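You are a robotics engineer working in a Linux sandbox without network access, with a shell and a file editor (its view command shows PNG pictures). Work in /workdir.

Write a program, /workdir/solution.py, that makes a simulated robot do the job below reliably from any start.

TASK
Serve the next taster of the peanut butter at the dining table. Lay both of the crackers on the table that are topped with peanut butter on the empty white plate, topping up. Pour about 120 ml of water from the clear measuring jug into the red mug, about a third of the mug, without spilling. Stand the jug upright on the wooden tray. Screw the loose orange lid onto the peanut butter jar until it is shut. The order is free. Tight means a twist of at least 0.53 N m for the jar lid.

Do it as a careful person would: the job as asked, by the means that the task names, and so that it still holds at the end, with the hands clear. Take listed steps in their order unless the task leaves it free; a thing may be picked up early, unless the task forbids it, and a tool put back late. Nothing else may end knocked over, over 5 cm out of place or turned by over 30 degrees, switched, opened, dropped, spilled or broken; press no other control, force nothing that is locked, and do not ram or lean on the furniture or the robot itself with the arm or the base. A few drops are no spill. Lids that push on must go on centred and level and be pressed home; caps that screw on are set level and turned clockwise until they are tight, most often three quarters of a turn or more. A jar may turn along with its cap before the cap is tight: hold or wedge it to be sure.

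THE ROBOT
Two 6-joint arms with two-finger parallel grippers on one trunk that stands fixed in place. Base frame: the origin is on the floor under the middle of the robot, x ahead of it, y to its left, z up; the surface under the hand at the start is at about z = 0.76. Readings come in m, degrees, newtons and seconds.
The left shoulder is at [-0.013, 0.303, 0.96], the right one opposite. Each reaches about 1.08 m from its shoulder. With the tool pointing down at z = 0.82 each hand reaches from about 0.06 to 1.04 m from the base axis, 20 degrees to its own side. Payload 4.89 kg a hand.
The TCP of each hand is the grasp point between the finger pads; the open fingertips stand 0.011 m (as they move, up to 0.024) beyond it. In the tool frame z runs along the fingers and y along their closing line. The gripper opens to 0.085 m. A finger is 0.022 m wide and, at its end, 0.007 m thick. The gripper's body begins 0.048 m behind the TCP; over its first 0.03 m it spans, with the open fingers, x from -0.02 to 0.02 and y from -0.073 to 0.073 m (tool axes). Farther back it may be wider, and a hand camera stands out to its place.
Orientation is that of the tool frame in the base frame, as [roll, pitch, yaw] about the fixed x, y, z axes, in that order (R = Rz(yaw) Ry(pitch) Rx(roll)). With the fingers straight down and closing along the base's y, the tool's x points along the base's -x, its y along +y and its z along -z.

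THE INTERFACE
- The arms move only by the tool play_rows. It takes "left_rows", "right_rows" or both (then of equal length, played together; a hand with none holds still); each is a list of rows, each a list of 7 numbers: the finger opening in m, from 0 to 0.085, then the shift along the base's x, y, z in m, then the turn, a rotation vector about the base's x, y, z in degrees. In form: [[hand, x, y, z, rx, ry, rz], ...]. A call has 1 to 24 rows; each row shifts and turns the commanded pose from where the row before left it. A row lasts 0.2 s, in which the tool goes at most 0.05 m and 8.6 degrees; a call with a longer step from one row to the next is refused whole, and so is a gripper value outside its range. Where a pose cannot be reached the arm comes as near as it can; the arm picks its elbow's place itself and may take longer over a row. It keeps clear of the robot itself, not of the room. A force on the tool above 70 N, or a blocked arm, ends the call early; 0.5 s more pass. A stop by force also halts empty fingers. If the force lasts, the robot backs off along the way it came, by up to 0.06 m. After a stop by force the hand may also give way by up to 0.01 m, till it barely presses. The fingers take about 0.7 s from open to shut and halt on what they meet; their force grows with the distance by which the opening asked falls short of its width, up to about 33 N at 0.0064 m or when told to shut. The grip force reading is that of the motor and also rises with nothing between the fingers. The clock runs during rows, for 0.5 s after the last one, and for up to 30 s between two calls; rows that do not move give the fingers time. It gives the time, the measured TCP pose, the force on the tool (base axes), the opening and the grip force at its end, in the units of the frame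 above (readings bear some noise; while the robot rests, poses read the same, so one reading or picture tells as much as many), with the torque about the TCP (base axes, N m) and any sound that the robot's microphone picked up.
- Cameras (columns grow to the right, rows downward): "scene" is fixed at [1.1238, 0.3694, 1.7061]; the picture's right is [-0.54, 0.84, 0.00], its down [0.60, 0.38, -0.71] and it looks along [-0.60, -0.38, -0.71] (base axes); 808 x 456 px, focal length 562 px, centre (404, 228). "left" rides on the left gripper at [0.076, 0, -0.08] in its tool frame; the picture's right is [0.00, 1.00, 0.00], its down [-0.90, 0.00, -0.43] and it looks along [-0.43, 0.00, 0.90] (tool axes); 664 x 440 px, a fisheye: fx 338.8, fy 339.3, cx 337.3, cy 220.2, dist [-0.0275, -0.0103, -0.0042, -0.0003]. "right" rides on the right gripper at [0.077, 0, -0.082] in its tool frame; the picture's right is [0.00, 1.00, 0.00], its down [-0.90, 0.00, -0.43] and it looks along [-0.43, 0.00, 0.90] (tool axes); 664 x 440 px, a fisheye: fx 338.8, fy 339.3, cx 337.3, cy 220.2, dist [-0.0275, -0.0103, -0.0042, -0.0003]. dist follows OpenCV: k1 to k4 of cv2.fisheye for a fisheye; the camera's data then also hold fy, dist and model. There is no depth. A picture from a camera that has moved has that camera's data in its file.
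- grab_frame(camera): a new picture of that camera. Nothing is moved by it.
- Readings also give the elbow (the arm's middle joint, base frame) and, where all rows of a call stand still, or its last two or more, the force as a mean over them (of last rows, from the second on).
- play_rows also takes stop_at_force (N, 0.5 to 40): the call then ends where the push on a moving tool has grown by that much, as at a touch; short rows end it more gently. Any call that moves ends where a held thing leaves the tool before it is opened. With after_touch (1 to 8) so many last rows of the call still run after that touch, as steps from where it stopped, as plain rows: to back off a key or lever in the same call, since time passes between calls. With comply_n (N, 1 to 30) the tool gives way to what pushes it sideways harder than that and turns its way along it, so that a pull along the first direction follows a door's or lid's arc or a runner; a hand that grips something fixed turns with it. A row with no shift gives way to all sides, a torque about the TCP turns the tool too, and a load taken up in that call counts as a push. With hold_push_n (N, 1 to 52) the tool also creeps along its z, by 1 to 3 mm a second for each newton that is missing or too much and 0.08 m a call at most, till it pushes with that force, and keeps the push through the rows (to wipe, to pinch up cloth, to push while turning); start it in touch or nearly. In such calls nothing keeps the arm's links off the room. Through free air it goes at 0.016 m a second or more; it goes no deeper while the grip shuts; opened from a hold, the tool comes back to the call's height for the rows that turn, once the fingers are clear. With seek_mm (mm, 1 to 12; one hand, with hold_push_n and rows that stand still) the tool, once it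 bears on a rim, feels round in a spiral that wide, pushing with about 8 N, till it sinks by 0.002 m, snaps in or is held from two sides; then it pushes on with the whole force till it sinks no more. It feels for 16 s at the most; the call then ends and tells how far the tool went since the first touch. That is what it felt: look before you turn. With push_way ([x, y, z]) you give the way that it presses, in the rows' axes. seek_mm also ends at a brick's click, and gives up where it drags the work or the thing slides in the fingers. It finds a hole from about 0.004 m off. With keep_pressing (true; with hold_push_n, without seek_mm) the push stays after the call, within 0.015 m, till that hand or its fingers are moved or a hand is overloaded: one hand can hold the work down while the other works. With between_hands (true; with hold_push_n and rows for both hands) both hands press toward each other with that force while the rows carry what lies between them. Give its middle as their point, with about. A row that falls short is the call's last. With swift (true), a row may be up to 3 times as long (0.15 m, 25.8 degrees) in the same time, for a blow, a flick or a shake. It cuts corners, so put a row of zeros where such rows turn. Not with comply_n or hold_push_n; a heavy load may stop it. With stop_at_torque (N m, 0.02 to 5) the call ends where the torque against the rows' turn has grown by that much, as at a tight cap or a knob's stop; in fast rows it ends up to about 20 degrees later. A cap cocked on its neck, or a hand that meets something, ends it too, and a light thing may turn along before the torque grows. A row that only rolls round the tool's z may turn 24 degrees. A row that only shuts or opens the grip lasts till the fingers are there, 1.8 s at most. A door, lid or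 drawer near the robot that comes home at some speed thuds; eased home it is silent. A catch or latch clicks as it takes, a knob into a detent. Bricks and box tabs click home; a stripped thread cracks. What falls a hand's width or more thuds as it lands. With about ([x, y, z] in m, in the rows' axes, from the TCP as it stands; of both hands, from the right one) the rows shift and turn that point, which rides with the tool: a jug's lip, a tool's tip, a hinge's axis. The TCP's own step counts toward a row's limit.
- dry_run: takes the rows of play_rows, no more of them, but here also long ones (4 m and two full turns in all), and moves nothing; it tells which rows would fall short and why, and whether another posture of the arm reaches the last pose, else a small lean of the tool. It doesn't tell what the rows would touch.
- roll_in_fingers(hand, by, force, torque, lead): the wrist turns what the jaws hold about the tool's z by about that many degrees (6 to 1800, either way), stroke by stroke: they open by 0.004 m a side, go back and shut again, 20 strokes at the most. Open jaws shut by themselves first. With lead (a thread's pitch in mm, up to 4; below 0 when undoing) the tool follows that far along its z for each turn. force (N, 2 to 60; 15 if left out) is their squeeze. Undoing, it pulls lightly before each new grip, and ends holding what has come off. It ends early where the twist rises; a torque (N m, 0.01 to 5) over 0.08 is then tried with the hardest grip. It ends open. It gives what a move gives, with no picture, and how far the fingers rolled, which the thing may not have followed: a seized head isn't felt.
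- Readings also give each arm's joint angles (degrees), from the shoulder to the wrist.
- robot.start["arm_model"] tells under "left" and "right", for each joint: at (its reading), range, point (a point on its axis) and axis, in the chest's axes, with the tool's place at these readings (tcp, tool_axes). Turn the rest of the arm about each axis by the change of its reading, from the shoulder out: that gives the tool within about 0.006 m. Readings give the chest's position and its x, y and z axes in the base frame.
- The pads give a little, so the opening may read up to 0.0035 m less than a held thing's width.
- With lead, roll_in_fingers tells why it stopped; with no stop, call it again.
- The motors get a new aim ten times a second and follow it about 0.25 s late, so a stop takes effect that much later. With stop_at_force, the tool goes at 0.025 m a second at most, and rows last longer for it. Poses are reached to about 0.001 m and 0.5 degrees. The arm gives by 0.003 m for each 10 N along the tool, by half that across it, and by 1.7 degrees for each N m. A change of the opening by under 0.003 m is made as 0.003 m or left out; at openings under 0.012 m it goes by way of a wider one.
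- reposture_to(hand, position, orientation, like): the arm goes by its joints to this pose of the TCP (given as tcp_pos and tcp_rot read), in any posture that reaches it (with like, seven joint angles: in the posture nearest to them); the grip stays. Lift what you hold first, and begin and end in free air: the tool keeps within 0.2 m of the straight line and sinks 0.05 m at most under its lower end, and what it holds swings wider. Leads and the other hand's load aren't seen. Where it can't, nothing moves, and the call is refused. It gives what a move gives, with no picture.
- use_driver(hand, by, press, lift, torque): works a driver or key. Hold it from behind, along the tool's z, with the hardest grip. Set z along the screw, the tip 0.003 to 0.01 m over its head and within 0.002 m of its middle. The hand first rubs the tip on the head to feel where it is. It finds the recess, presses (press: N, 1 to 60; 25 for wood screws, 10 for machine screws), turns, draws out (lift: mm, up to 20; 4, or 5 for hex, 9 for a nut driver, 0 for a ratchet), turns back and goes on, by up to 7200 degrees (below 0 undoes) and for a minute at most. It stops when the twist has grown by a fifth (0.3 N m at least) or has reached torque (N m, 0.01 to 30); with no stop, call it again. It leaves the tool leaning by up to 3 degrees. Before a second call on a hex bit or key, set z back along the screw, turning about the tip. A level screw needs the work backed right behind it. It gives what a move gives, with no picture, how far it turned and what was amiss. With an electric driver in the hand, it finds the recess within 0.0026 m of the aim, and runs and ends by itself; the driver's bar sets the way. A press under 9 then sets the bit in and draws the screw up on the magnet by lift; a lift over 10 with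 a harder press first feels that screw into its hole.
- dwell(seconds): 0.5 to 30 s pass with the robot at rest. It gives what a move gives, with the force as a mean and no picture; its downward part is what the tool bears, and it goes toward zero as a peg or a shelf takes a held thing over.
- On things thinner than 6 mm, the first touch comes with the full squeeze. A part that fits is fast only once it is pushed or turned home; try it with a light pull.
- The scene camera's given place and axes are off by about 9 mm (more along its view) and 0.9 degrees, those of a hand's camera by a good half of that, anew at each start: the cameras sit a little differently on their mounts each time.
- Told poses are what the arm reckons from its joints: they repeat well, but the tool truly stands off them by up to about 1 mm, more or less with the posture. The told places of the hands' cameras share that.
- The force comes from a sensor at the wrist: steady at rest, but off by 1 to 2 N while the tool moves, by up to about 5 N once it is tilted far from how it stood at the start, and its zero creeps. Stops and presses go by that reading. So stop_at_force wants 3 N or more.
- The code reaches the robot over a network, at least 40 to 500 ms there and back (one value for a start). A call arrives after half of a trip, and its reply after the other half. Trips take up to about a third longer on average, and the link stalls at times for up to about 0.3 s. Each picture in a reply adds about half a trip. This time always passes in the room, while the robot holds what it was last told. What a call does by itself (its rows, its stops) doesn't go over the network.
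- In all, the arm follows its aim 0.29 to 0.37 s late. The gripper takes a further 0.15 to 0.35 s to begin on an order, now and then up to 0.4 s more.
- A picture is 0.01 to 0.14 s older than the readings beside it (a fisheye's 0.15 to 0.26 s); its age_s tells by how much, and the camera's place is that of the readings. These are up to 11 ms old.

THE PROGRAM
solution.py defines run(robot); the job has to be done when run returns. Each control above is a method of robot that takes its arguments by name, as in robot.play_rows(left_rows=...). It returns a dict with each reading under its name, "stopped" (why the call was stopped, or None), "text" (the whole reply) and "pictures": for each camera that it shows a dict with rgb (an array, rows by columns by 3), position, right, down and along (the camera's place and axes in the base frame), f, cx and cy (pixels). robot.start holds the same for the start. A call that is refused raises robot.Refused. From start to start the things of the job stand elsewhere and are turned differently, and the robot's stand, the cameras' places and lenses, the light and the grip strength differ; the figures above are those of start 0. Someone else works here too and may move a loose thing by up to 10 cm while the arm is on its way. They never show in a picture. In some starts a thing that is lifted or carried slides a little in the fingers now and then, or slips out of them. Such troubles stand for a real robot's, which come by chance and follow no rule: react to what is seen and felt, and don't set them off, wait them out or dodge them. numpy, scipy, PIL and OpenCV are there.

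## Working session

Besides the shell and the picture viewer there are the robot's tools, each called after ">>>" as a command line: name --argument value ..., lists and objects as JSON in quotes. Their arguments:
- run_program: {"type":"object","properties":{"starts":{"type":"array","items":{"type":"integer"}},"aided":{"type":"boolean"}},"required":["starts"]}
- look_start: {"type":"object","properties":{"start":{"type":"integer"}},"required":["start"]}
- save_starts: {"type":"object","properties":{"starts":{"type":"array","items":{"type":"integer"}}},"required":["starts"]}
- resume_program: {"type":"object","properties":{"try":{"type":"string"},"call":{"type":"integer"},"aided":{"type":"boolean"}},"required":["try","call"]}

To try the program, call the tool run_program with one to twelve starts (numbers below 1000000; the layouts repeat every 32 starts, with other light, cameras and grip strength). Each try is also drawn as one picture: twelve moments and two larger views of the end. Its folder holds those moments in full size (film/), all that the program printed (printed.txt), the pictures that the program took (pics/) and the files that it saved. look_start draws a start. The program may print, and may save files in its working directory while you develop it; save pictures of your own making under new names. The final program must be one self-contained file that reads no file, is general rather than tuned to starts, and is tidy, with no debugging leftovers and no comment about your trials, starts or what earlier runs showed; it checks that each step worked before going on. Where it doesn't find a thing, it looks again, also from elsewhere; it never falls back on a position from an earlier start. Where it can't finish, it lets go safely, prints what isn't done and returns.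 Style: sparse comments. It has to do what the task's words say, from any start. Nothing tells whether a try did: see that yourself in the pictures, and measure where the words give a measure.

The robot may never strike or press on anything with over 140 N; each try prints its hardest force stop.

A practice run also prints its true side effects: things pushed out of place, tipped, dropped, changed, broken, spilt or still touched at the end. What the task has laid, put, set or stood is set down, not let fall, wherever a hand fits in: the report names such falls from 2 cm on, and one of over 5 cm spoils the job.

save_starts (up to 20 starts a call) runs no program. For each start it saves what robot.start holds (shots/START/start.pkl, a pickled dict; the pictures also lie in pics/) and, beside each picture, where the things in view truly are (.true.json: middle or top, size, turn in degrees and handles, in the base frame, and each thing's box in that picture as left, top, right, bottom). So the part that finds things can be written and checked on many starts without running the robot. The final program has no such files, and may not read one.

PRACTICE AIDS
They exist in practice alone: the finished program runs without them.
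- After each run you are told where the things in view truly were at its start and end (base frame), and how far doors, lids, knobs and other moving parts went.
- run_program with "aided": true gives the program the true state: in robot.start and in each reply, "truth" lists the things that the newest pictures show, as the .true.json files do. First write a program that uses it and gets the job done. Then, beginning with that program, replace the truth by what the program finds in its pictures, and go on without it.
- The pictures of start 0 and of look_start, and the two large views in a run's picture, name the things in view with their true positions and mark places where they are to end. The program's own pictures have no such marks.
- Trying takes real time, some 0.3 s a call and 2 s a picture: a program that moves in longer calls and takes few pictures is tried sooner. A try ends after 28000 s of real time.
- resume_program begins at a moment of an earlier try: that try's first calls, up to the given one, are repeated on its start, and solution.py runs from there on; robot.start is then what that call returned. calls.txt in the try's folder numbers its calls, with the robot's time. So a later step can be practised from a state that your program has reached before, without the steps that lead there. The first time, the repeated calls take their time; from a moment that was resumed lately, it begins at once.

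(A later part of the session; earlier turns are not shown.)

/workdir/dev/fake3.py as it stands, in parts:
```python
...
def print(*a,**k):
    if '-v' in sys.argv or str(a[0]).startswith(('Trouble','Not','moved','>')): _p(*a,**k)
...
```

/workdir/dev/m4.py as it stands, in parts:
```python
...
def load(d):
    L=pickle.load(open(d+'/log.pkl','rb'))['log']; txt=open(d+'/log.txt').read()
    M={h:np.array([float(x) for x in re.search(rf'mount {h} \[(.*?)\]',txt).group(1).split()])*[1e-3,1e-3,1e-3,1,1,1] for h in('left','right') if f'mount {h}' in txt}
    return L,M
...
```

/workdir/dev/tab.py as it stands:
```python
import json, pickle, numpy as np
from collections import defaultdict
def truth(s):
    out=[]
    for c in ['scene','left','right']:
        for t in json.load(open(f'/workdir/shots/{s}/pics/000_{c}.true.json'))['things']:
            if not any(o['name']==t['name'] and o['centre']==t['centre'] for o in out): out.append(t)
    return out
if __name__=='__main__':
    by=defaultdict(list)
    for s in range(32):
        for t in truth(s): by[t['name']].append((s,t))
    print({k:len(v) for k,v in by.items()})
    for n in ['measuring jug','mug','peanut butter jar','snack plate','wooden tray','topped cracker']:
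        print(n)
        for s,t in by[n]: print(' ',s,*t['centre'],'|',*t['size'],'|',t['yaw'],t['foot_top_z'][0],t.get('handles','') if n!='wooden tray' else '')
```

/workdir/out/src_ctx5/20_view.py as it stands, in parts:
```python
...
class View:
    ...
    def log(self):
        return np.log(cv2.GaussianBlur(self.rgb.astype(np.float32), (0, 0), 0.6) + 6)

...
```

```bash
cd /workdir && cat src/50_job.py
```

```text
# ---------------------------------------------------------------- the job

SERVING = 120       # millilitres
TIGHT = 0.85        # newton metres


class Water:
    """The right hand pours while the left one's camera watches the level in the mug."""

    def __init__(self, table):
        self.table, self.hand, self.eye = table, table.right, table.left
        (self.jug,), (self.mug,), (self.tray,) = (table.seek(kind) for kind in (Jug, Mug, Tray))
        self.served, self.stock, self.onset, self.azimuth = 0.0, None, 50.0, None
        self.grasp, self.span = None, None

    def do(self):
        if not self.hand.load and apart(self.jug.position, self.tray.position) > 0.1:
            self.take_jug()
        if self.hand.load:
            for _ in range(3):
                if self.served < SERVING - 12:
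                    self.pour()
            self.stand_jug()
        if not self.jug.stands_in([self.hand.look(), self.eye.look(steady=True)], 0.03, Tray.floor):
            return "the jug was not seen upright on the tray"
        if abs(self.served - SERVING) > 20:
            return f"the mug holds about {self.served:.0f} ml"

    # Taking the jug

    def inspector(self):
        near = apart(self.jug.position, self.hand.chain.points[0]) < 0.3
        return self.table.employ(self.eye if near else self.hand)

    def rate_take(self, pose, grasp):
        tool = pose @ grasp
        hover = tool.backed(Jug.hover)
        here = self.table.comfort(self.hand, [], [hover.raised(0.05), hover, tool], opening=Jug.opening, skip=[self.jug])
        if here is None or here < 14:
            return None
        held = Jug.hanging(grasp)
        pouring = highest(self.rate_pour(azimuth, held, [tool]) for azimuth in range(45, 211, 15))
        return pouring and self.can_stand(held, tool) and here + pouring

    def can_stand(self, grasp, tool):
        return any(self.rate_stance(stance, grasp, [tool]) for stance in self.stances()) or None

    def take_jug(self):
        table, hand, jug = self.table, self.hand, self.jug
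        if self.stock is None:
            self.stock = table.gauge(self.inspector(), jug)
        if self.stock is None:
            raise Trouble("the water in the jug was not seen")
        for _ in range(3):
            eye = self.inspector()
            table.settle(eye, jug, lambda: overhead(jug.position, 0.225, 150))
            table.employ(hand)
            if any(self.rate_take(jug.pose, grasp) for grasp in jug.grasps()):
                break
            self.shift_jug()
        grasp = best(jug.grasps(), lambda grasp: self.rate_take(jug.pose, grasp), "take the jug by its handle")
        table.go(hand, (jug.pose @ grasp).backed(Jug.hover + 0.02), still=0)
        if not jug.stands_in([hand.look()], 0.012):
            raise Trouble("the jug is no longer where it was")
        self.grasp, self.span = grasp, table.seize(hand, jug, grasp)

    def check_sag(self):
        self.hand.grasp = Jug.hanging(self.grasp, self.hand.width - self.span)

    def plan_shift(self):
        """The hand, pinch and way for the least shift that brings the handle within reach."""
        table, jug = self.table, self.jug
        start, yaw = jug.position, jug.yaw

        def way(place, by, pinch):
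            return lambda s: standing(start + s * (place - start), yaw + s * by) @ pinch

        def rate(option):
            hand, pinch, place, by, taking = option
            poses = [way(place, by, pinch)(s) for s in np.linspace(0, 1, 13)]
            rating = table.comfort(hand, [], poses, opening=0.07, load=jug.balls(pinch), skip=[jug])
            return rating and rating + taking - 0.1 * abs(by)

        places = sorted(Grid(BARE, 0.04).points(0).reshape(-1, 3), key=lambda place: apart(place, start))
        for place in [start] + places[:40]:
            takings = {by: highest(self.rate_take(standing(place, yaw + by), grasp) for grasp in jug.grasps()) or 0
                       for by in range(-90, 91, 30)}
            for hand in (self.hand, self.eye):
                options = [(hand, pinch, place, by, taking) for by, taking in takings.items() if taking > 45
                           for pinch in jug.pinches()]
                if any(map(rate, options)):
                    _, pinch, _, by, _ = best(options, rate, "")
                    return hand, way(place, by, pinch), max(apart(place, start) / 0.012, abs(by) / 3.5, 1), pinch
        raise OutOfReach("there is no way to turn the jug's handle toward the hand")

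    def shift_jug(self):
        """The pinch is a poor hold, so the jug stays just over the table."""
        table, jug = self.table, self.jug
        table.rest(self.hand)
        hand, way, steps, pinch = self.plan_shift()
        table.employ(hand).grip(0.07)
        table.go(hand, way(0).backed(0.08), still=0)
        if not jug.stands_in([hand.look()], 0.008):
            raise Trouble("the jug is no longer where it was")
        hand.approach(way(0))
        if abs(hand.grip(0) - 0.048) > 0.004:
            raise Trouble("the jug is not squarely between the fingers")
        hand.move(way(0).raised(0.014), pace=0.2)
        hand.sweep(lambda s: way(s).raised(0.014), steps)
        hand.feel(0.03, 4.5)
        hand.release(0.07)
        hand.move(hand.pose.backed(0.08), pace=0.4, still=0)
        jug.stand(way(1) @ pinch.inverse)

    # Pouring

    def pouring(self, azimuth, tilt):
        """The jug's pose; as it tips, its lip comes forward and down over the middle of the mug."""
        away = max(1 - tilt / (self.onset - 4), 0)
        R = turn(azimuth * UP) @ turn([0, tilt, 0])
        height = max(0.125, 0.04 + (R @ (Jug.lip - [0.05, 0, 0]))[2]) + 0.02 * away
        lip = at_height(self.mug.position, height) - (0.005 + 0.08 * away) * heading(azimuth)
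        return Pose(lip - R @ Jug.lip, R)

    def rate_pour(self, azimuth, grasp, way=()):
        poses = [self.pouring(azimuth, tilt) @ grasp for tilt in range(0, 73, 12)]
        if abs(wrap(azimuth_of(poses[0].rotation[:, 2]) - 130)) > 80:
            return None     # the hand would be behind the mug
        rating = self.table.comfort(self.hand, way, poses, load=self.jug.balls(grasp), skip=[self.mug, self.jug])
        return rating and rating - 0.05 * abs(azimuth - 100)

    def watch_pose(self):
        """Plans the pour; the left hand then looks into the mug from across it."""
        table, hand, eye = self.table, self.hand, self.eye
        self.azimuth = best(range(45, 211, 15), lambda azimuth: self.rate_pour(azimuth, hand.grasp), "pour")
        angles = hand.plan([self.pouring(self.azimuth, tilt) @ hand.grasp for tilt in range(0, 73, 12)])
        swept = np.vstack([hand.chain.balls(q, hand.opening, hand.burden) for q in angles[-7:]])

        def pose(side, spin):
            return overhead(self.mug.position + 0.125 * heading(side) - 0.076 * heading(side + spin), 0.19, side + spin)

        def rate(option):
            look = pose(*option)
            angles = eye.plan([look])
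            if angles and (room := separation(eye.chain.balls(angles[-1], eye.opening), swept)) > 0.015:
                rating = table.comfort(eye, [], [look])
                return rating and (rating + 400 * min(room, 0.06) - 0.1 * abs(option[0] - self.azimuth)
                                   + 150 * min(look.position[0], 0.3) + 1000 * min(table.way(eye, look)[0], 0.01))

        return pose(*best(product(range(15, 211, 15), (-70, 70)), rate, "watch the mug"))

    def pour(self):
        table, hand, eye = self.table, self.hand, self.eye
        self.onset = Jug.tilt_for(self.stock - self.served)
        for _ in range(3):
            table.settle(eye, self.mug, self.watch_pose)
            self.check_sag()
            table.go(hand, self.pouring(self.azimuth, 0) @ hand.grasp)
            if table.confirm(eye, self.mug):
                break
        else:
            raise Trouble("the mug does not stay in its place")
        try:
            self.meter()
        finally:
            if hand.load:
                self.tip(self.onset - 9)
                hand.wait(1)
                self.tip(0)
        self.served = self.mug.water([eye.look()]) or self.served
        print("served", self.served)

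    def meter(self):
        """Tips the jug on for as long as the stream would fall short of the serving."""
        hand, eye, mug = self.hand, self.eye, self.mug
        enough = Jug.tilt_for(self.stock - SERVING)
        for tilt in (self.onset - 14, self.onset - 4):
            self.tip(tilt)
        if not mug.stands_in([eye.look()], 0.006):
            raise Trouble("the mug is no longer where it was")
        tilt, history, sighted = self.onset, [], False
        self.tip(tilt)
        for _ in range(45):
            seen = mug.water([eye.look(steady=True)])
            if seen and seen < self.stock - Jug.keeps(tilt + 4):
                self.served, sighted = max(seen, self.served - 5), True
            history = history[-2:] + [(hand.readings["clock"], self.served)]
            flow = max(self.served - history[0][1], 0) / max(history[-1][0] - history[0][0], 1.0)
            print("meter", tilt, seen, mug.step, flow, hand.width)
            if self.served + 1.2 * flow > SERVING - 2:
                return
            short = SERVING - self.served - 5 * flow
            if short > 0 and tilt < enough + 4 * sighted:
                tilt += np.clip(short / 110, 0.3, 0.8)
                self.tip(tilt)
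            else:
                hand.wait(0.5)
        if not sighted:
            self.served = self.stock - Jug.keeps(tilt)

    def tip(self, tilt):
        hand = self.hand
        self.check_sag()
        axis = (hand.pose @ hand.grasp.inverse).rotation[:, 2]
        now = np.degrees(np.arctan2(axis @ heading(self.azimuth), axis[2]))
        hand.sweep(lambda s: self.pouring(self.azimuth, now + s * (tilt - now)) @ hand.grasp, abs(tilt - now) / 3 + 0.1)

    # Standing it on the tray

    def stances(self):
        tray = self.tray
        return [standing(tray.position + along * heading(tray.yaw) + 0.02 * heading(yaw), yaw, Tray.floor)
                for along in (0, -0.045, 0.045) for yaw in range(0, 360, 15)]

    def rate_stance(self, stance, grasp, way=()):
        tool = stance @ grasp
        rating = self.table.comfort(self.hand, way, [tool.raised(0.1), tool, tool.backed(Jug.hover)], skip=[self.tray])
        return rating and (rating - 150 * apart(stance.position, self.tray.position)
                           - 0.03 * abs(wrap(azimuth_of(stance.rotation[:, 0]) - self.jug.yaw)))

    def stand_jug(self):
        table, hand, eye, tray = self.table, self.hand, self.eye, self.tray
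        for _ in range(3):
            table.settle(eye, tray, lambda: overhead((max(tray.position[0], 0.4), tray.position[1] + 0.06), 0.46, 90))
            self.check_sag()
            stance = best(self.stances(), lambda stance: self.rate_stance(stance, hand.grasp), "stand the jug on the tray")
            table.go(hand, (stance @ hand.grasp).raised(0.09), still=0)
            if tray.stands_in([eye.look()], 0.02):
                break
        else:
            raise Trouble("the tray does not stay in its place")
        self.check_sag()
        table.set_down(hand, stance, rim=Tray.top)


class Crackers:
    def __init__(self, table):
        self.table, self.hand = table, table.right
        self.crackers, (self.plate,) = table.seek(Cracker, 2), table.seek(Plate)

    def do(self):
        self.table.employ(self.hand)
        for _ in range(4):
            waiting = [cracker for cracker in self.crackers if not self.on_plate(cracker)]
            if not waiting:
                return None
            self.lay(min(waiting, key=lambda cracker: apart(cracker.position, self.plate.position)))
        raise Trouble("a cracker does not stay on the plate")

    def on_plate(self, cracker):
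        return apart(cracker.position, self.plate.position) < 0.065

    def choose_place(self, cracker, grasp):
        """Side by side, with the fingers across the line between the two."""
        laid = [other for other in self.crackers if other is not cracker and self.on_plate(other)]
        if laid:
            side = azimuth_of(self.plate.position - laid[0].position)
            distance = max(0.07 - apart(self.plate.position, laid[0].position), 0.02)
            sides = [side]
        else:
            distance, sides = 0.035, range(0, 360, 30)
        reach = azimuth_of(self.plate.position - self.hand.chain.points[0])
        options = [standing(self.plate.position + distance * heading(side), side + flip - azimuth_of(grasp.rotation[:, 0]),
                            Plate.floor) for side in sides for flip in (0, 180)]

        def rate(pose):
            tool = pose @ grasp
            rating = self.table.comfort(self.hand, [], [tool.raised(0.05), tool], skip=[self.plate, *self.crackers])
            return rating and rating + 100 * (pose.position - self.plate.position) @ heading(reach)

        return best(options, rate, "reach the plate")

    def lay(self, cracker):
        table, hand = self.table, self.hand
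        table.take(hand, cracker)
        table.settle(hand, self.plate, lambda: (self.choose_place(cracker, hand.grasp) @ hand.grasp).raised(0.035))
        table.set_down(hand, self.choose_place(cracker, hand.grasp))
        table.confirm(hand, cracker)


class Closing:
    """The jar is brought to where one hand can hold it while the other screws the lid on."""

    def __init__(self, table):
        self.table, self.left, self.right = table, table.left, table.right
        (self.jar,), (self.lid,) = table.seek(Jar), table.seek(Lid)
        self.home, self.bench, self.tight = None, None, False

    def holding(self, place, azimuth=110):
        """The holder's poses: above the jar, behind it, and round it."""
        hold = Pose(at_height(place, 0.036) - 0.005 * heading(azimuth), frame(heading(azimuth, -18), UP))
        return hold.backed(0.05).raised(0.1), hold.backed(0.035), hold

    def bring_jar(self):
        table, hand, jar = self.table, self.right, self.jar
        if self.bench is not None:
            return
        table.take(hand, jar)
        self.home = self.home or jar.pose
        low = [thing for thing in table.things if isinstance(thing, (Cracker, Lid, Jar))]

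        def rate(place):
            if hand.plan([standing(place, jar.yaw) @ hand.grasp]):
                return table.comfort(hand, [], self.holding(place), skip=low)

        bench = table.free_place(jar, (0.42, -0.15), rate)
        table.set_down(hand, standing(bench, jar.yaw))
        self.bench = bench

    def do(self):
        if not self.tight:
            self.bring_jar()
            if not isinstance(self.jar, ShutJar):
                self.fetch_lid()
                self.hold_jar()
                self.seat_lid()
            else:
                self.hold_jar()
            self.screw()
            self.let_go()
        self.return_jar()

    def fetch_lid(self):
        table, lid = self.table, self.lid
        if not lid.top_up:
            self.take_lid(self.right)
            if not lid.top_up:
                return self.hand_over()
            table.put_aside(self.right, (0.45, -0.1))
        table.bring_to_left(lid)
        self.take_lid(self.left)

    def take_lid(self, hand):
        self.table.take(hand, self.lid)
        hand.grasp = Pose(hand.grasp.position, downward(0))

    def hand_over(self):
        """The right hand holds the lid out top first and the left takes it from that side."""
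        table, left, right, lid = self.table, self.left, self.right, self.lid

        def offering(place):
            return [Pose(at_height(place, 0.24), frame(heading(*way), UP)) for way in ((135, -30), (115, 20))]

        def rate(place):
            halfway, offer = offering(place)
            rating = table.comfort(right, [halfway], [offer, offer.backed(0.06)])
            return rating and rating - 60 * apart(place, (0.45, -0.15))

        halfway, offer = offering(best([(x, y) for x in (0.4, 0.45, 0.5) for y in (-0.15, -0.1, -0.05, 0)], rate,
                                       "hand the lid over"))
        table.go(right, Pose(halfway.position, right.pose.rotation), still=0)
        right.move(halfway, still=0)
        right.move(offer, pace=0.6)
        table.check_hold(right, Lid.held)
        top = right.pose @ right.grasp.inverse
        inward = top.rotation[:, 2]
        closing = right.pose.rotation[:, 1]
        meet = Pose(top.position - 0.0005 * inward, frame(inward, -closing * np.sign(closing[0])))
        left.grip(OPEN)
        table.go(left, Pose(meet.backed(0.1).raised(0.1).position, frame(-UP, meet.rotation[:, 0])), still=0)
        left.move(meet.backed(0.1))
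        left.look()
        left.move(meet.backed(0.035), pace=0.5, still=0)
        left.approach(meet)
        if abs(left.grip(0) - lid.span) > 0.004:
            left.release()
            left.move(meet.backed(0.1))
            raise Trouble("the left hand missed the lid")
        right.release()
        lid.top_up, left.load, left.grasp = True, lid, Pose(0.0185 * UP, downward(0))
        right.move(right.pose.backed(0.06), pace=0.5, still=0)
        left.move(left.pose.backed(0.06), pace=0.5, still=0)

    def hold_jar(self):
        table, left, right, jar = self.table, self.left, self.right, self.jar
        table.go(left, overhead(jar.position + [0, 0.17, 0], 0.24, 155), still=0)
        right.grip(OPEN)
        above, behind, hold = self.holding(jar.position)
        right.move(above)
        if table.update(jar, [right.look()], 0.03) is None:
            self.bench = None
            raise Trouble("the jar is not where it was stood")
        above, behind, hold = self.holding(jar.position)
        right.move(behind, pace=0.5, still=0)
        right.approach(hold)
        if abs(right.grip(0) - jar.span) > 0.004:
            raise Trouble("the jar is not squarely between the fingers")

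    def seat_lid(self):
        table, left, jar = self.table, self.left, self.jar
        table.go(left, overhead(jar.position - 0.06 * heading(150), 0.2, 150))
        if table.update(jar, [left.look()], 0.015) is None:
            raise Trouble("the jar's neck was not seen")
        table.check_hold(left, Lid.held)
        seated = standing(jar.position, 150 - azimuth_of(left.grasp.rotation[:, 0]), 0.084) @ left.grasp
        left.move(seated.raised(0.03), pace=0.5, still=0)
        left.move(seated.raised(0.02), pace=0.2)
        self.right.look()
        if not left.feel(0.03, 4):
            raise Trouble("the lid did not meet the jar")
        print("lid touch", left.pose.height - seated.height)
        if left.pose.height > seated.height + 0.004:
            left.play([[0] * 7] * 3, hold_push_n=8, seek_mm=6)
            print("lid sought", left.pose.height - seated.height)
        if abs(left.pose.height - seated.height) > 0.004:
            left.move(seated.raised(0.03), pace=0.3)
            raise Trouble("the lid does not sit on the neck")
        centre = (left.pose @ left.grasp.inverse).position
        left.release()
        shut = ShutJar(at_height(centre, 0))
        shut.yaw = jar.yaw
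        table.things = [thing for thing in table.things if thing not in (jar, self.lid)] + [shut]
        self.jar = shut
        self.right.look()

    def screw(self):
        left, right, turned = self.left, self.right, 0.0
        if apart(left.pose.position, self.jar.position) > 0.02:
            left.grip(OPEN)
            self.table.go(left, overhead(self.jar.position, 0.14, 150))
            left.approach(overhead(self.jar.position, 0.102, 150))
        for _ in range(10):
            left.move(overhead(self.jar.position, 0.102, 150))
            if abs(left.grip(0) - Lid.span) > 0.004:
                raise Trouble("the lid is not squarely between the fingers")
            left.wait()
            free, start = left.read("moment")[2], left.yaw
            stopped = left.play([[0, 0, 0, 0, 0, 0, -3]] * 24, hold_push_n=6, stop_at_torque=0.25)
            while stopped and wrap(start - left.yaw) < 85:
                left.wait()
                twist = left.read("moment")[2] - free
                print("  twist", round(twist, 2), round(turned + wrap(start - left.yaw), 1), left.pose.height)
                if twist > TIGHT:
                    self.tight = True
                    break
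                left.play([[0, 0, 0, 0, 0, 0, -np.clip(3 * (TIGHT - twist), 0.7, 2.5)]])
            turned += wrap(start - left.yaw)
            left.release()
            if self.tight:
                right.look()
                return
        raise Trouble("the lid does not come tight")

    def let_go(self):
        left, right = self.left, self.right
        left.move(left.pose.raised(0.1), pace=0.5, still=0)
        self.table.rest(left)
        right.release()
        right.move(right.pose.backed(0.035), pace=0.3, still=0)
        right.move(right.pose.backed(0.015).raised(0.14), pace=0.6, still=0)

    def return_jar(self):
        table, hand, jar = self.table, self.right, self.jar
        if apart(jar.position, self.home.position) < 0.015:
            return

        def then(grasp, hover):
            tool = self.home @ grasp
            return table.comfort(hand, [hover], [tool.raised(0.04), tool, tool.backed(jar.hover)], skip=[jar])

        table.take(hand, jar, then)
        table.set_down(hand, self.home)
        table.confirm(hand, jar)


def attempt(table, step, refused, tries=4):
    """Runs a step until it works; returns what is left amiss, if anything."""
    for _ in range(tries):
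        try:
            return step()
        except (Trouble, refused) as trouble:
            amiss = str(trouble)
            print("Trouble:", amiss)
        try:
            table.recover()
        except (Trouble, refused) as trouble:
            print("Trouble:", trouble)
    return amiss


def run(robot):
    table = Table(robot)
    table.views = table.survey(table.right) + table.survey(table.left)
    table.seek(Cruet)
    water, closing = Water(table), Closing(table)
    crackers = Crackers(table)
    for what, step in (("water", water.do), ("jar", closing.bring_jar), ("crackers", crackers.do), ("lid", closing.do)):
        amiss = attempt(table, step, robot.Refused)
        if amiss:
            print(f"Not done: {what}: {amiss}")
    table.rest(table.right)
    table.rest(table.left)
```

```bash
cd /workdir && cat dev/ed.py dev/rec.py dev/m4.py dev/tr.py; cat dev/all.sh; ls dev
```

```text
import os; os.chdir('/workdir')
def sub(p,old,new):
    s=open(p).read(); assert s.count(old)==1,(p,old,s.count(old)); open(p,'w').write(s.replace(old,new))
def between(p,a,b,new):
    s=open(p).read(); assert s.count(a)==1,(a,s.count(a)); i=s.index(a); j=s.index(b,i); open(p,'w').write(s[:i]+new+s[j:])
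C,V,M,F,T,J='src/10_core.py','src/20_view.py','src/25_match.py','src/30_find.py','src/40_table.py','src/50_job.py'


# ---- dev recorder
import pickle as _pk, sys as _sys, traceback as _tb
_LOG=[]; TRUTH=[]
class _Rec:
    def __init__(s,robot): s._r=robot; s.start=robot.start; s.Refused=robot.Refused; s.last=robot.start; s.n=0; s._t(robot.start)
    now=[]
    def _t(s,r):
        for t in r.get('truth') or []:
            if 'centre' not in t: continue
            same=[o for o in TRUTH if o['name']==t['name']]
            if t['name'] in('mug','topped cracker','peanut butter dollop','teaspoon'): same=[o for o in same if apart(o['centre'],t['centre'])<.03]
            for o in same: TRUTH.remove(o)
            TRUTH.append(t)
        s.now=TRUTH
    def __getattr__(s,name):
        f=getattr(s._r,name)
        def call(**k):
            r=f(**k); s._t(r); s.n+=1
            fr=_sys._getframe(1); st=[]
            while fr and fr.f_code.co_name!='run': st.append(fr.f_code.co_name); fr=fr.f_back
            e=dict(call=name,n=s.n,stack=st[::-1],truth=r.get('truth'),opt={a:b for a,b in k.items() if 'rows' not in a},tag=getattr(s,'_tag',''))
            if name=='grab_frame':
                p=dict(r['pictures'][k['camera']]); p['png']=cv2.imencode('.png',p.pop('rgb'))[1]; e['pic']=p
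            else: s.last=r
            e['state']={a:b for a,b in s.last.items() if a not in('pictures','arm_model','truth','text')}
            _LOG.append(e); return r
        return call
    _tag=''
_print=print; _F=open('log.txt','w'); _RB=[]
def print(*a,**k):
    t=_RB[0].last.get('clock',0) if _RB else 0
    a=[round(float(x),4) if isinstance(x,float) else x for x in a]
    _print(f'{_RB[0].n if _RB else 0:4d} {t:6.1f}',*a,file=_F,flush=True)
    if str(a[0]).startswith(('Trouble','Not done','served')): _print(_RB[0].n,*a)
_NM={'cracker':'topped cracker','lid':'jar lid','jar':'peanut butter jar','plate':'snack plate','red mug':'mug','jug':'measuring jug','tray':'wooden tray','cruet stand':'pine cone'}
def _err(th):
    T=[t for t in _RB[0].now if t['name']==_NM[th.name]]
    if not T: return ''
    ax=lambda t:np.array(t['centre'])-{'mug':.019,'measuring jug':.015}.get(t['name'],0)*heading(t['yaw'])
    t=min(T,key=lambda t:apart(ax(t),th.position)); e=((th.position-ax(t))[:2]*1e3).round(1)
    return f'err {e} '+(f'{wrap(th.yaw-t["yaw"]-180*(th.name=="jug"),th.period):.1f}' if th.period else '')+(' BIG' if np.hypot(*e)>6 else '')
def _hook(cls,name,after):
    f=getattr(cls,name)
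    def g(s,*a,**k):
        pre=getattr(a[0],'grasp',None) if a else None
        r=f(s,*a,**k); after(s,a,r,pre); return r
    setattr(cls,name,g)
if 'Table' in globals():
    _hook(Table,'update',lambda s,a,r,p:print('update',a[0].name,a[0].position[:2],'off',r,'rating',round(a[0].rating,2),_err(a[0])))
    _hook(Table,'seek',lambda s,a,r,p:[print('seek',t.name,t.position[:2],round(t.rating,2),_err(t)) for t in r])
    _hook(Table,'survey',lambda s,a,r,p:print('mount',a[0].side,a[0].mount*[1e3,1e3,1e3,1,1,1]))
    _hook(Table,'seize',lambda s,a,r,p:print('took',a[1].name,a[0].side,'yaw',round(a[0].yaw),'lean',round(np.linalg.norm(swing_and_yaw(a[0].pose.rotation)[0])),'w',a[0].width,'h',a[0].pose.height))
    _hook(Table,'gauge',lambda s,a,r,p:print('gauge',a[1].name,r,a[1].level,round(a[1].step,2),_err(a[1])))
    _hook(Table,'check_hold',lambda s,a,r,p:print('hold',a[0].load.name,a[0].side,((a[0].grasp.inverse@p).position*1e3).round(1),turn_vector((a[0].grasp.inverse@p).rotation).round(1)))
    _hook(Hand,'feel',lambda s,a,r,p:print('feel',s.load and s.load.name,r,'h',s.pose.height,'foot',s.load and (s.pose@s.grasp.inverse).height))
_run=run
def run(robot):
    np.set_printoptions(precision=4,suppress=True,linewidth=170)
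    _RB.append(_Rec(robot))
    try: _run(_RB[0])
    except Exception: _tb.print_exc(file=_sys.stdout)
    finally: print('end'); _pk.dump(dict(log=_LOG,model=robot.start.get('arm_model')),open('log.pkl','wb'))
exec(open('/workdir/dev/data.py').read())
import re
def load(d):
    L=pickle.load(open(d+'/log.pkl','rb'))['log']; txt=open(d+'/log.txt').read()
    M={h:np.array([float(x) for x in re.search(rf'mount {h} \[(.*?)\]',txt).group(1).split()])*[1e-3,1e-3,1e-3,1,1,1] for h in('left','right') if f'mount {h}' in txt}
    return L,M
def view(e,M):
    p=dict(e['pic']); p['rgb']=cv2.imdecode(p['png'],1); return View(p,M[e['opt']['camera']])
def toolof(e,h='right'):
    st=e['state']; return Pose(np.array(st[h+'_tcp_pos']),Rotation.from_euler('xyz',st[h+'_tcp_rot'],degrees=True).as_matrix())
if __name__=='__main__' and 'm4' in sys.argv[0]:
  zs=np.arange(-.006,.034,.002); ims=[]
  for d in sorted(glob.glob('runs/023_start*')):
    L,M=load(d); k=0
    for e in L:
        if 'pic' in e and 'check_hold' in e['stack'] and 'seize' in e['stack']:
            t=[t for t in e['truth'] if t['name']=='peanut butter jar']; 
            if not t or k>2: continue
            k+=1; t=t[0]; v=view(e,M); tool=toolof(e); shut='return_jar' in e['stack']; yaw=swing_and_yaw(tool.rotation)[1]
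            lev=.085 if shut else .066; slide=tool.position[2]-lev-(t['centre'][2]-.048)
            o=Outline(circle(.0361,.102,100),circle(.0361,.084,100)) if shut else Outline(circle(.0317,.095,100),circle(.0313,.084,100),circle(.0348,.073,100))
            S=np.array([max(o.match([v],tool.position-(lev+z)*UP+dx*heading(yaw),turn(yaw*UP)) for dx in np.arange(-.004,.0041,.001)) for z in zs])
            print(d[-7:],e['n'],shut,'slide',round(slide*1e3),'best',round(zs[S.argmax()]*1e3),' '.join(f'{int(s*100):2d}' for s in S),'F',e['state']['right_force'][2])
            if k==1 or shut: ims.append(lab(v.rgb[150:,180:500,::-1],d[-7:]))
  sheet(ims,6)
# tr.py rundir n0 n1 hand [truthname]: one line per call
import sys,pickle,numpy as np
d,n0,n1,h=sys.argv[1],int(sys.argv[2]),int(sys.argv[3]),sys.argv[4]; nm=sys.argv[5] if len(sys.argv)>5 else None
for e in pickle.load(open(d+'/log.pkl','rb'))['log']:
    if not n0<=e['n']<=n1: continue
    s=e['state']; st='>'.join(x for x in e['stack'] if x not in('attempt','do','play','sweep','call','g','move','wait'))[-26:]
    if 'pic' in e: print(e['n'],'pic',[(t['centre'],t['yaw'],t.get('tilt')) for t in e['truth'] or [] if t['name']==nm]); continue
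    extra={k:v for k,v in s.items() if 'sound' in k or 'heard' in k}
    print(e['n'],round(s['clock'],1),st,s[h+'_tcp_pos'],s[h+'_tcp_rot'],'w',s[h+'_grip_width'],'g',s[h+'_grasp_force'],'F',s[h+'_force'],'M',s[h+'_moment'],(s.get('stopped') or '')[:70],extra or '')
cd /workdir; (python3 dev/fake3.py $(seq 0 15) "$@" > /tmp/f1.txt 2>&1 & python3 dev/fake3.py $(seq 16 31) "$@" > /tmp/f2.txt 2>&1; wait; cat /tmp/f1.txt /tmp/f2.txt | sed -e 's/time [0-9]* calls [0-9]* pics [0-9]*//' -e 's/ jar 0.0 0//' -e "s/[]',[]//g" | cut -c1-150)
all.sh
c1.py
c2.py
c3.py
c4.py
c5.py
c6.py
collect.py
data.py
e1.py
e10.py
e11.py
e12.py
e13.py
e2.py
e3.py
e4.py
e5.py
e6.py
e7.py
e8.py
e9.py
ed.py
fake.py
fake2.py
fake3.py
k1.py
k2.py
k3.py
k4.py
k5.py
k6.py
k7.py
kin.py
l1.py
l2.py
l3.py
l4.py
l5.py
l6.py
lib0.py
lib1.py
m1.py
m2.py
m3.py
m4.py
m5.py
map.py
mont.py
ms.py
rec.py
show.py
t1.py
t2.py
tab.py
tr.py
vis0.py
w1.py
```

```bash
cd /workdir && cat runs/023_start13/printed.txt | head -120; sed -n 70,82p runs/023_start13/calls.txt | cut -c1-300; echo; sed -n 68,78p runs/023_start19/calls.txt | cut -c1-300
```

```text
76 Trouble: the right arm fell short
128 served 35.8696
172 served 118.872
202 Trouble: the jar slid in the fingers
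216 Trouble: the jar slid in the fingers
230 Trouble: the jar slid in the fingers
244 Trouble: the jar slid in the fingers
246 Not done: jar: the jar slid in the fingers
298 Trouble: the jar slid in the fingers
312 Trouble: the jar slid in the fingers
326 Trouble: the jar slid in the fingers
340 Trouble: the jar slid in the fingers
342 Not done: lid: the jar slid in the fingers
70 135.6 s play_rows
71 137.7 s play_rows
72 142.5 s play_rows
73 145.8 s play_rows
74 146.9 s dwell
75 146.9 s grab_frame
76 149.2 s play_rows
77 150.9 s play_rows
78 152.2 s play_rows
79 155.6 s play_rows
80 158.9 s play_rows
81 160.8 s play_rows
82 164.2 s play_rows

68 159.5 s play_rows
69 161.8 s play_rows
70 163.9 s play_rows
71 166.4 s play_rows
72 175.5 s play_rows
73 178.6 s play_rows
74 180.7 s play_rows
75 182.3 s play_rows
76 187.6 s play_rows
77 190.4 s play_rows
78 194.2 s play_rows
```

```bash
cd /workdir && cat dev/fake3.py
```

```text
# kinematic stand-in with truth-based finders: fake3.py N... [-v] [-m]
import sys,os,pickle,glob,time,traceback; os.chdir('/workdir'); sys.path.insert(0,'dev')
from tab import truth
for f in sorted(glob.glob('src/*.py')): exec(compile(open(f).read(),f,'exec'))
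np.set_printoptions(precision=3,suppress=True,linewidth=170)
class Obj:
    def __init__(s,kind,c,yaw): s.kind=kind; s.pose=standing(c,yaw); s.by=None
class Fake:
    class Refused(Exception): pass
    def __init__(s,n):
        s.start=pickle.load(open(f'shots/{n}/start.pkl','rb')); s.st=dict(s.start); s.t=0; s.calls=0; s.pics=0
        s.arm={h:Chain(s.start['arm_model'][h],np.array([0,0,.96])) for h in('left','right')}; s.q={h:s.arm[h].rest.copy() for h in s.arm}
        s.w={h:OPEN for h in s.arm}; s.O=[]; s.screwed=0; s.mug=0; s.hold={}; s.note=[]; s.arms=(9,); s.tilt=0; s.low=(9,)
        T=truth(n); rng=s.rng=np.random.default_rng(n+int(os.environ.get('SEED',0)))
        g=lambda nm:[t for t in T if t['name']==nm and not(nm=='mug' and t['centre'][0]>.6)]
        for K,nm in((Cracker,'topped cracker'),(Jar,'peanut butter jar'),(Plate,'snack plate'),(Mug,'mug'),(Jug,'measuring jug'),(Tray,'wooden tray')):
            for t in g(nm): s.O.append(Obj(K,np.array(t['centre'])-{Mug:.019,Jug:.015}.get(K,0)*heading(t['yaw']),t['yaw']+180*(K is Jug)))
        s.O.append(Obj(Lid,np.array(g('snack plate')[0]['centre'])+[-.021,-.176,0],0)); s.O[-1].pose=s.O[-1].pose
        s.O.append(Obj(Cruet,np.array(g('mini pumpkin')[0]['centre'])+[.239,.019,0],0)); s.up=False
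        if '-m' in sys.argv:
            for _ in range(200):
                o=s.O[rng.integers(len(s.O)-1)]; p=o.pose.position+rng.uniform(.05,.1)*heading(rng.uniform(0,360)); rad=lambda k:{Tray:.15,Mug:.05}.get(k,k.radius)
                if p[0]>.2+rad(o.kind) and p[1]>s.O[-1].pose.position[1]+.13 and all(apart(p,a.pose.position)>rad(a.kind)+rad(o.kind)+.01 for a in s.O if a is not o): o.pose=Pose(p,o.pose.rotation); print('moved',o.kind.name,p); break
        s.jar0=[o for o in s.O if o.kind is Jar][0].pose
    def floor(s,o):
        for a in s.O:
            if a.kind in(Plate,Tray) and apart(a.pose.position,o.pose.position)<.08: return a.kind.floor
            if o.kind is Lid and a.kind is Jar and apart(a.pose.position,o.pose.position)<.01: return .084
        return 0
    def play_rows(s,**k):
        s.calls+=1; why=None
        for h in s.arm:
            if h+'_rows' not in k: continue
            p,R=s.arm[h].forward(s.q[h])[:2]; assert 1<=len(k[h+'_rows'])<=24
            for r in k[h+'_rows']:
                assert np.linalg.norm(r[1:4])<=.05 and np.linalg.norm(r[4:])<=8.6 and 0<=r[0]<=.085,r
                p=p+r[1:4]; R=turn(r[4:])@R; q=s.arm[h].inverse((p,R),s.q[h]); s.t+=max(.2,np.linalg.norm(r[1:4])/.025 if 'stop_at_force' in k else 0)
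                assert q is not None and s.arm[h].margin(q)>0,(h,p,q,s.q[h]); s.q[h]=q; tool=Pose(p,R)
                near=[o for o in s.O if hasattr(o.kind,'span') and np.linalg.norm((o.pose@Pose(np.array({Jug:[-.088,0,.11],Jar:[0,0,.06]}.get(o.kind,[0,0,.01])),np.eye(3))).position-p)<(.045 if o.kind is Jar else .025)]
                span=lambda o:.048 if o.kind is Jug and R[2,2]<-.9 else o.kind.span
                near.sort(key=lambda o:o.kind is not Lid)
                if s.screwed>250 and h=='right': near=[o for o in near if o.kind is Jar]
                if s.w[h] in(.072,.053,.048,.0705,.01) and s.hold.get(h): near=[s.hold[h]]
                if near and r[0]<span(near[0]):
                    o=near[0]
                    if s.hold.get(h) is not o:
                        if o.kind is Lid and o.by: o.pose=o.pose@Pose(.018*UP,turn([180,0,0])); s.up=True
                        o.by=h; o.g=tool.inverse@o.pose; s.hold[h]=o
                        if o.kind is Jug: s.note.append(('A' if span(o)>.02 else 'E'+'-+'[int(o.g.rotation[2,1]>0)])+h[0]+str(round(azimuth_of(R[:,2]))))
                        if o.kind is Jug and span(o)<.02: o.g=Jug.hanging(o.g.inverse).inverse
                    s.w[h]=span(o)
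                else:
                    if s.hold.get(h) and s.hold[h].kind is Jug: s.note.append('>'+str(round(azimuth_of(R[:,2]))))
                    s.w[h]=r[0]; s.hold[h]=None
                    for o in s.O:
                        if o.by==h: o.by=None
                held=[o for o in s.O if o.by==h]
                for o in held:
                    o.pose=tool@o.g
                    if o.kind is Lid and s.floor(o)>.05 and h=='left' and o.pose.height<.09:
                        s.screwed-=r[6]
                        if 'stop_at_torque' in k and s.screwed>260: why='torque grew by the amount asked'
                    if 'stop_at_force' in k and o.pose.height<=s.floor(o) and r[3]<0: why='force changed by as much as was asked'
                if not held and 'stop_at_force' in k and tool.height<.0155 and r[3]<0: why='force changed by as much as was asked'
                posts=STAND+[P for o in s.O if not o.by and (apart(o.pose.position,p)>.115 or o.kind is Cruet) and o.kind not in(Tray,) for P in o.kind(o.pose.position).posts]
                gap=clearance(s.arm[h].balls(q,s.w[h]),posts)
                if gap<s.low[0]: s.low=(float(round(gap,3)),h,p.round(2),[f.name for f in traceback.extract_stack()[4:-2]][-4:])
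                oh='left' if h=='right' else 'right'; g2=separation(s.arm[h].balls(q,s.w[h]),np.vstack([s.arm[oh].balls(s.q[oh],s.w[oh]),s.arm[oh].upper_balls(s.q[oh])]))
                if g2<s.arms[0] and not {"hand_over","screw","seat_lid","let_go"}&{f.name for f in traceback.extract_stack()}: s.arms=(float(round(g2,3)),h,[f.name for f in traceback.extract_stack()[4:-2]][-5:-1])
                for o in held:
                    if o.kind is Jug and (tl:=np.degrees(np.arccos(min(1,o.pose.rotation[2,2]))))>s.tilt:
                        s.tilt=tl; s.az=round(azimuth_of(o.pose.rotation[:,2])); s.mug=max(0,(tl-Jug.tilt_for(410))*22)
                if why: break
            s.st[h+'_tcp_pos']=list(p.round(4)); s.st[h+'_tcp_rot']=list(Rotation.from_matrix(R).as_euler('xyz',degrees=True)); s.st[h+'_joint angles']=list(np.insert(q,2,0)); s.t+=.9; s.st['clock']=s.t
            s.st[h+'_grip_width']=s.w[h]; s.st[h+'_moment']=[0,0,max(0,s.screwed-259)*.2*(s.w['left']<.08)]
            if '-v' in sys.argv: print(h,p.round(3),q.round(0),[f.name for f in traceback.extract_stack()[4:-2]][-4:])
        return dict(s.st,stopped=why)
    def dwell(s,seconds): s.t+=seconds; s.calls+=1; s.st['clock']=s.t; return {**s.st,'left_mean force':[0,0,0],'right_mean force':[0,0,0]}
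def _find(cls,views,box,count=1,away_from=()):
    out=[]
    for o in F.O:
        p=o.pose.position
        if issubclass(cls,o.kind) and box[0]<=p[0]<=box[1] and box[2]<=p[1]<=box[3] and all(apart(p,a)>.03 for a in away_from):
            t=cls(at_height(p,0),.6); t.yaw=azimuth_of(o.pose.rotation[:,0])%cls.period if cls.period else 0
            if cls is Lid: t.top_up=F.up
            out.append(t)
    return out[:count]
def _look(h,steady=False): F.pics+=1; h.wait(); return None
Thing.find=classmethod(_find); Thing.fit=lambda s,v:s; Hand.look=_look; calibrate=lambda v,b:np.zeros(6); Table.check_hold=lambda s,h,o:None; Thing.stands_in=lambda s,v,r,h=0:any(isinstance(s,o.kind) and apart(o.pose.position,s.position)<r for o in F.O)
Outline.match=lambda *a:.6
def _water(s,v):
    s.level=s.step=0
    if isinstance(s,Jug): return 410
    return F.mug or None
Vessel.water=_water
_p=print
def print(*a,**k):
    if '-v' in sys.argv or str(a[0]).startswith(('Trouble','Not','moved','>')): _p(*a,**k)
_wp=Water.watch_pose
def wp(s):
    r=_wp(s); d=r.position+.076*r.rotation[:,0]-s.mug.position; F.note.append(f'w{azimuth_of(d):.0f}'); return r
Water.watch_pose=wp
for n in [int(a) for a in sys.argv[1:] if a[0]!='-']:
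    F=Fake(n); t0=time.time()
    try: run(F)
    except Exception: traceback.print_exc()
    jar=[o for o in F.O if o.kind is Jar][0].pose
    print('>',n,'time',round(F.t),'calls',F.calls,'pics',F.pics,'cpu',round(time.time()-t0),'jar',round(apart(jar[0],F.jar0[0]),3),round(np.linalg.norm(turn_vector(jar[1]@F.jar0[1].T))),*F.note,'pour',getattr(F,'az',0),round(F.mug),'gap',F.low[0],F.low[3][0],'arms',*F.arms)
```

```bash
cd /workdir && python3 dev/tr.py runs/023_start13 66 90 right 'measuring jug' | cut -c1-260; python3 - <<'E'
import pickle
for d,ns,h in (('runs/023_start13',(73,76,77),'right'),('runs/023_start19',(71,72,73,74),'left')):
  for e in pickle.load(open(d+'/log.pkl','rb'))['log']:
    if e['n'] in ns:
        s=e['state']; print(e['n'],e['stack'],s[h+'_joint angles'],s[h+'_tcp_pos'],s[h+'_tcp_rot'],{k:v for k,v in s.items() if not k.startswith(('left_','right_','chest')) or 'reach' in k})
E
grep -n "meter\|served\|gauge" runs/023_start13/log.txt | head -70
```

```text
66 126.4 take_jug>seize>grip [0.2843, -0.0864, 0.8929] [180.0, -70.3, -68.8] w 0.032 g 0.1 F [0.7, 2.6, -1.2] M [-0.22, -0.05, -0.21]  
67 130.2 e_jug>seize>enter>approach [0.3061, -0.1461, 0.8703] [180.0, -70.3, -68.8] w 0.032 g 0.0 F [0.7, 2.3, -1.2] M [-0.2, -0.03, -0.18]  
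68 131.9 take_jug>seize>enter>grip [0.306, -0.1461, 0.8704] [-178.7, -70.1, -70.0] w 0.0179 g 0.0 F [0.9, 2.6, -1.2] M [-0.23, -0.02, -0.24]  
69 133.9 e_jug>seize>enter>approach [0.3126, -0.1616, 0.8637] [179.5, -69.9, -68.2] w 0.0179 g 0.1 F [-1.6, 3.2, -0.6] M [-0.19, -0.11, -0.03]  
70 135.6 take_jug>seize>grip [0.3136, -0.1622, 0.8638] [-178.3, -69.9, -70.2] w 0.0101 g 22.7 F [2.1, 2.6, -0.4] M [0.01, -0.41, -0.2]  
71 137.7 take_jug>seize [0.31, -0.1567, 0.8939] [-175.5, -70.0, -72.9] w 0.0097 g 22.9 F [1.1, 2.3, -7.0] M [-0.45, 0.42, -0.26]  
72 142.5 pour>settle>go [0.31, -0.1567, 0.8938] [-175.4, -70.0, -72.9] w 0.0097 g 22.8 F [0.9, 2.3, -6.6] M [-0.39, 0.45, -0.24]  
73 145.8 pour>settle>go [0.3101, -0.1567, 0.8938] [-175.5, -70.0, -72.9] w 0.0097 g 22.9 F [1.0, 2.3, -7.1] M [-0.46, 0.42, -0.25]  
74 146.9 pour>settle>confirm>look [0.31, -0.1567, 0.8938] [-175.4, -70.0, -72.9] w 0.0097 g 22.8 F [0.7, 2.3, -6.8] M [-0.42, 0.42, -0.21]  
75 pic [([0.384, -0.125, 0.861], -158.0, 1)]
76 149.2 pour>go [0.3178, -0.147, 0.8943] [-175.0, -70.1, -78.8] w 0.0097 g 22.5 F [0.7, 2.0, -6.4] M [-0.32, 0.47, -0.17]  
77 150.9 recover>withdraw [0.3178, -0.1469, 0.8942] [-175.0, -70.1, -78.8] w 0.0097 g 22.0 F [0.4, 2.2, -6.4] M [-0.33, 0.45, -0.14]  
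78 152.2 recover>withdraw [0.3178, -0.1469, 0.8942] [-175.0, -70.1, -78.8] w 0.0097 g 22.8 F [0.6, 2.0, -6.3] M [-0.3, 0.46, -0.16]  
79 155.6 recover>rest>go [0.3179, -0.147, 0.8942] [-175.0, -70.1, -78.8] w 0.0097 g 23.2 F [0.8, 2.1, -6.2] M [-0.29, 0.48, -0.18]  
80 158.9 recover>rest>go [0.3179, -0.1469, 0.8942] [-175.0, -70.1, -78.8] w 0.0097 g 22.8 F [0.9, 1.9, -6.4] M [-0.31, 0.48, -0.19]  
81 160.8 over>put_aside>set_down>go [0.2871, -0.1373, 0.8983] [-173.0, -69.7, -80.5] w 0.0097 g 22.5 F [1.1, 2.7, -7.0] M [-0.41, 0.46, -0.26]  
82 164.2 er>put_aside>set_down>feel [0.2871, -0.137, 0.8636] [-172.6, -69.7, -80.8] w 0.0097 g 22.8 F [0.5, 2.5, -5.2] M [-0.31, 0.38, -0.15] stopped in row 14 (right hand): the force on the tool changed by as mu 
83 165.9 et_down>leave>release>grip [0.2867, -0.1367, 0.8639] [-172.6, -69.8, -80.8] w 0.0199 g 0.1 F [0.4, 2.1, -1.4] M [-0.2, -0.02, -0.17]  
84 167.4 de>set_down>leave>approach [0.2867, -0.1367, 0.8639] [-172.6, -69.8, -80.8] w 0.0199 g 0.0 F [0.2, 2.2, -1.4] M [-0.2, -0.03, -0.15]  
85 170.9 de>set_down>leave>approach [0.27, -0.0832, 0.8844] [-172.6, -69.7, -80.8] w 0.0203 g 0.0 F [0.8, 1.9, -1.0] M [-0.15, -0.04, -0.18]  
86 172.2 take_jug>settle>go [0.2699, -0.0835, 0.9097] [-172.7, -69.7, -80.7] w 0.0203 g 0.0 F [0.5, 2.3, -1.4] M [-0.23, -0.06, -0.17]  
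87 175.9 take_jug>settle>go [0.3252, -0.096, 0.9479] [-178.5, -34.8, -143.4] w 0.0203 g 0.2 F [0.1, 0.7, 0.7] M [-0.03, -0.05, 0.0]  
88 179.7 take_jug>settle>go [0.3795, -0.1093, 0.985] [179.7, 0.0, 149.7] w 0.0203 g 0.1 F [-0.3, -0.2, -0.6] M [0.01, -0.06, -0.02]  
89 180.7 ke_jug>settle>confirm>look [0.3795, -0.1094, 0.9849] [179.7, 0.0, 149.7] w 0.0203 g 0.0 F [-0.5, -0.1, -0.5] M [-0.01, -0.08, -0.01]  
90 pic [([0.367, -0.11, 0.832], -164.0, 0)]
73 ['attempt', 'do', 'pour', 'settle', 'go', 'move', 'sweep', 'play'] [55.3, 23.1, 0.0, 114.9, 81.3, 141.7, -25.6] [0.3101, -0.1567, 0.8938] [-175.5, -70.0, -72.9] {'stopped': None, 'clock': 145.8, "left joints allow a turn about the tool's z of": [30.0, -310.0]}
76 ['attempt', 'do', 'pour', 'go', 'move', 'sweep', 'play'] [53.9, 25.8, 0.0, 109.8, 76.4, 138.4, -22.2] [0.3178, -0.147, 0.8943] [-175.0, -70.1, -78.8] {'stopped': None, 'clock': 149.2, 'right hand out of reach, approached as far as the arm can': 'row 4 (row 4: the arm would meet the other arm; short by 0.007 m and 3.0 degrees)', "right joints allow a turn about the tool's z of": [190.0, -150.0]}
77 ['attempt', 'recover', 'withdraw', 'move', 'sweep', 'play'] [53.9, 25.8, 0.0, 109.8, 76.4, 138.4, -22.2] [0.3178, -0.1469, 0.8942] [-175.0, -70.1, -78.8] {'stopped': None, 'clock': 150.9, "left joints allow a turn about the tool's z of": [30.0, -310.0]}
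71 ['attempt', 'do', 'take_jug', 'g', 'seize', 'move', 'sweep', 'play'] [-22.0, -20.0, 0.0, 94.9, 75.0, 89.9, -21.5] [0.4196, 0.4203, 1.2203] [180.0, 0.2, -179.5] {'stopped': None, 'clock': 166.4, "right joints allow a turn about the tool's z of": [190.0, -150.0]}
72 ['attempt', 'do', 'pour', 'settle', 'go', 'move', 'sweep', 'play'] [4.1, -28.6, 0.0, 119.5, 91.2, 90.0, -76.1] [0.3396, 0.2654, 1.0859] [179.7, 0.1, 99.8] {'stopped': None, 'clock': 175.5, "left joints allow a turn about the tool's z of": [100.0, -250.0]}
73 ['attempt', 'do', 'pour', 'settle', 'go', 'move', 'sweep', 'play'] [29.7, -19.5, 0.0, 130.7, 111.4, 90.2, -114.3] [0.2761, 0.1432, 0.9776] [179.8, -0.3, 36.0] {'stopped': None, 'clock': 178.6, 'left hand out of reach, approached as far as the arm can': 'row 10 (row 10: the arm would meet the other arm; short by 0.005 m and 2.0 degrees)', "left joints allow a turn about the tool's z of": [60.0, -290.0]}
74 ['attempt', 'recover', 'withdraw', 'move', 'sweep', 'play'] [29.7, -21.3, 0.0, 127.1, 106.2, 90.1, -114.3] [0.2758, 0.1436, 1.0078] [179.7, -0.3, 36.1] {'stopped': None, 'clock': 180.7, "left joints allow a turn about the tool's z of": [60.0, -290.0]}
13:  56  103.6 gauge jug 410.2884 0.0565 0.63 err [ 0.6 -2.8] -1.1
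26: 119  247.1 meter 55.3227 None 0.1556 0.0 0.0097
27: 121  248.7 meter 56.1227 None 0.1832 0.0 0.0097
28: 123  250.3 meter 56.9227 92.6186 0.2129 28.9433 0.0097
29: 128  259.7 served 35.8696
33: 141  282.8 meter 56.8118 35.8696 0.342 0.0 0.0097
34: 143  284.4 meter 57.5766 40.0154 0.3845 2.5912 0.0097
35: 145  286.1 meter 58.186 64.3441 0.4099 8.6287 0.0097
36: 147  287.7 meter 58.486 71.1407 0.4835 9.4319 0.0097
37: 149  289.4 meter 58.786 73.6989 0.3913 2.8348 0.0097
38: 151  291.1 meter 59.086 78.831 0.4577 2.2619 0.0097
39: 153  292.7 meter 59.386 91.7525 0.3465 5.4708 0.0097
40: 155  294.4 meter 59.686 89.1578 0.429 3.1293 0.0097
41: 157  296.0 meter 59.986 96.9577 0.3523 1.5773 0.0097
42: 159  297.7 meter 60.286 99.5682 0.3041 3.1547 0.0097
43: 161  299.3 meter 60.586 102.1839 0.3823 1.5837 0.0097
44: 163  301.0 meter 60.886 104.8048 0.3943 1.5869 0.0097
45: 165  302.6 meter 61.186 110.0625 0.3305 2.3875 0.0097
46: 167  303.8 meter 61.186 122.4122 0.3566 6.2884 0.0097
47: 172  313.6 served 118.872
```

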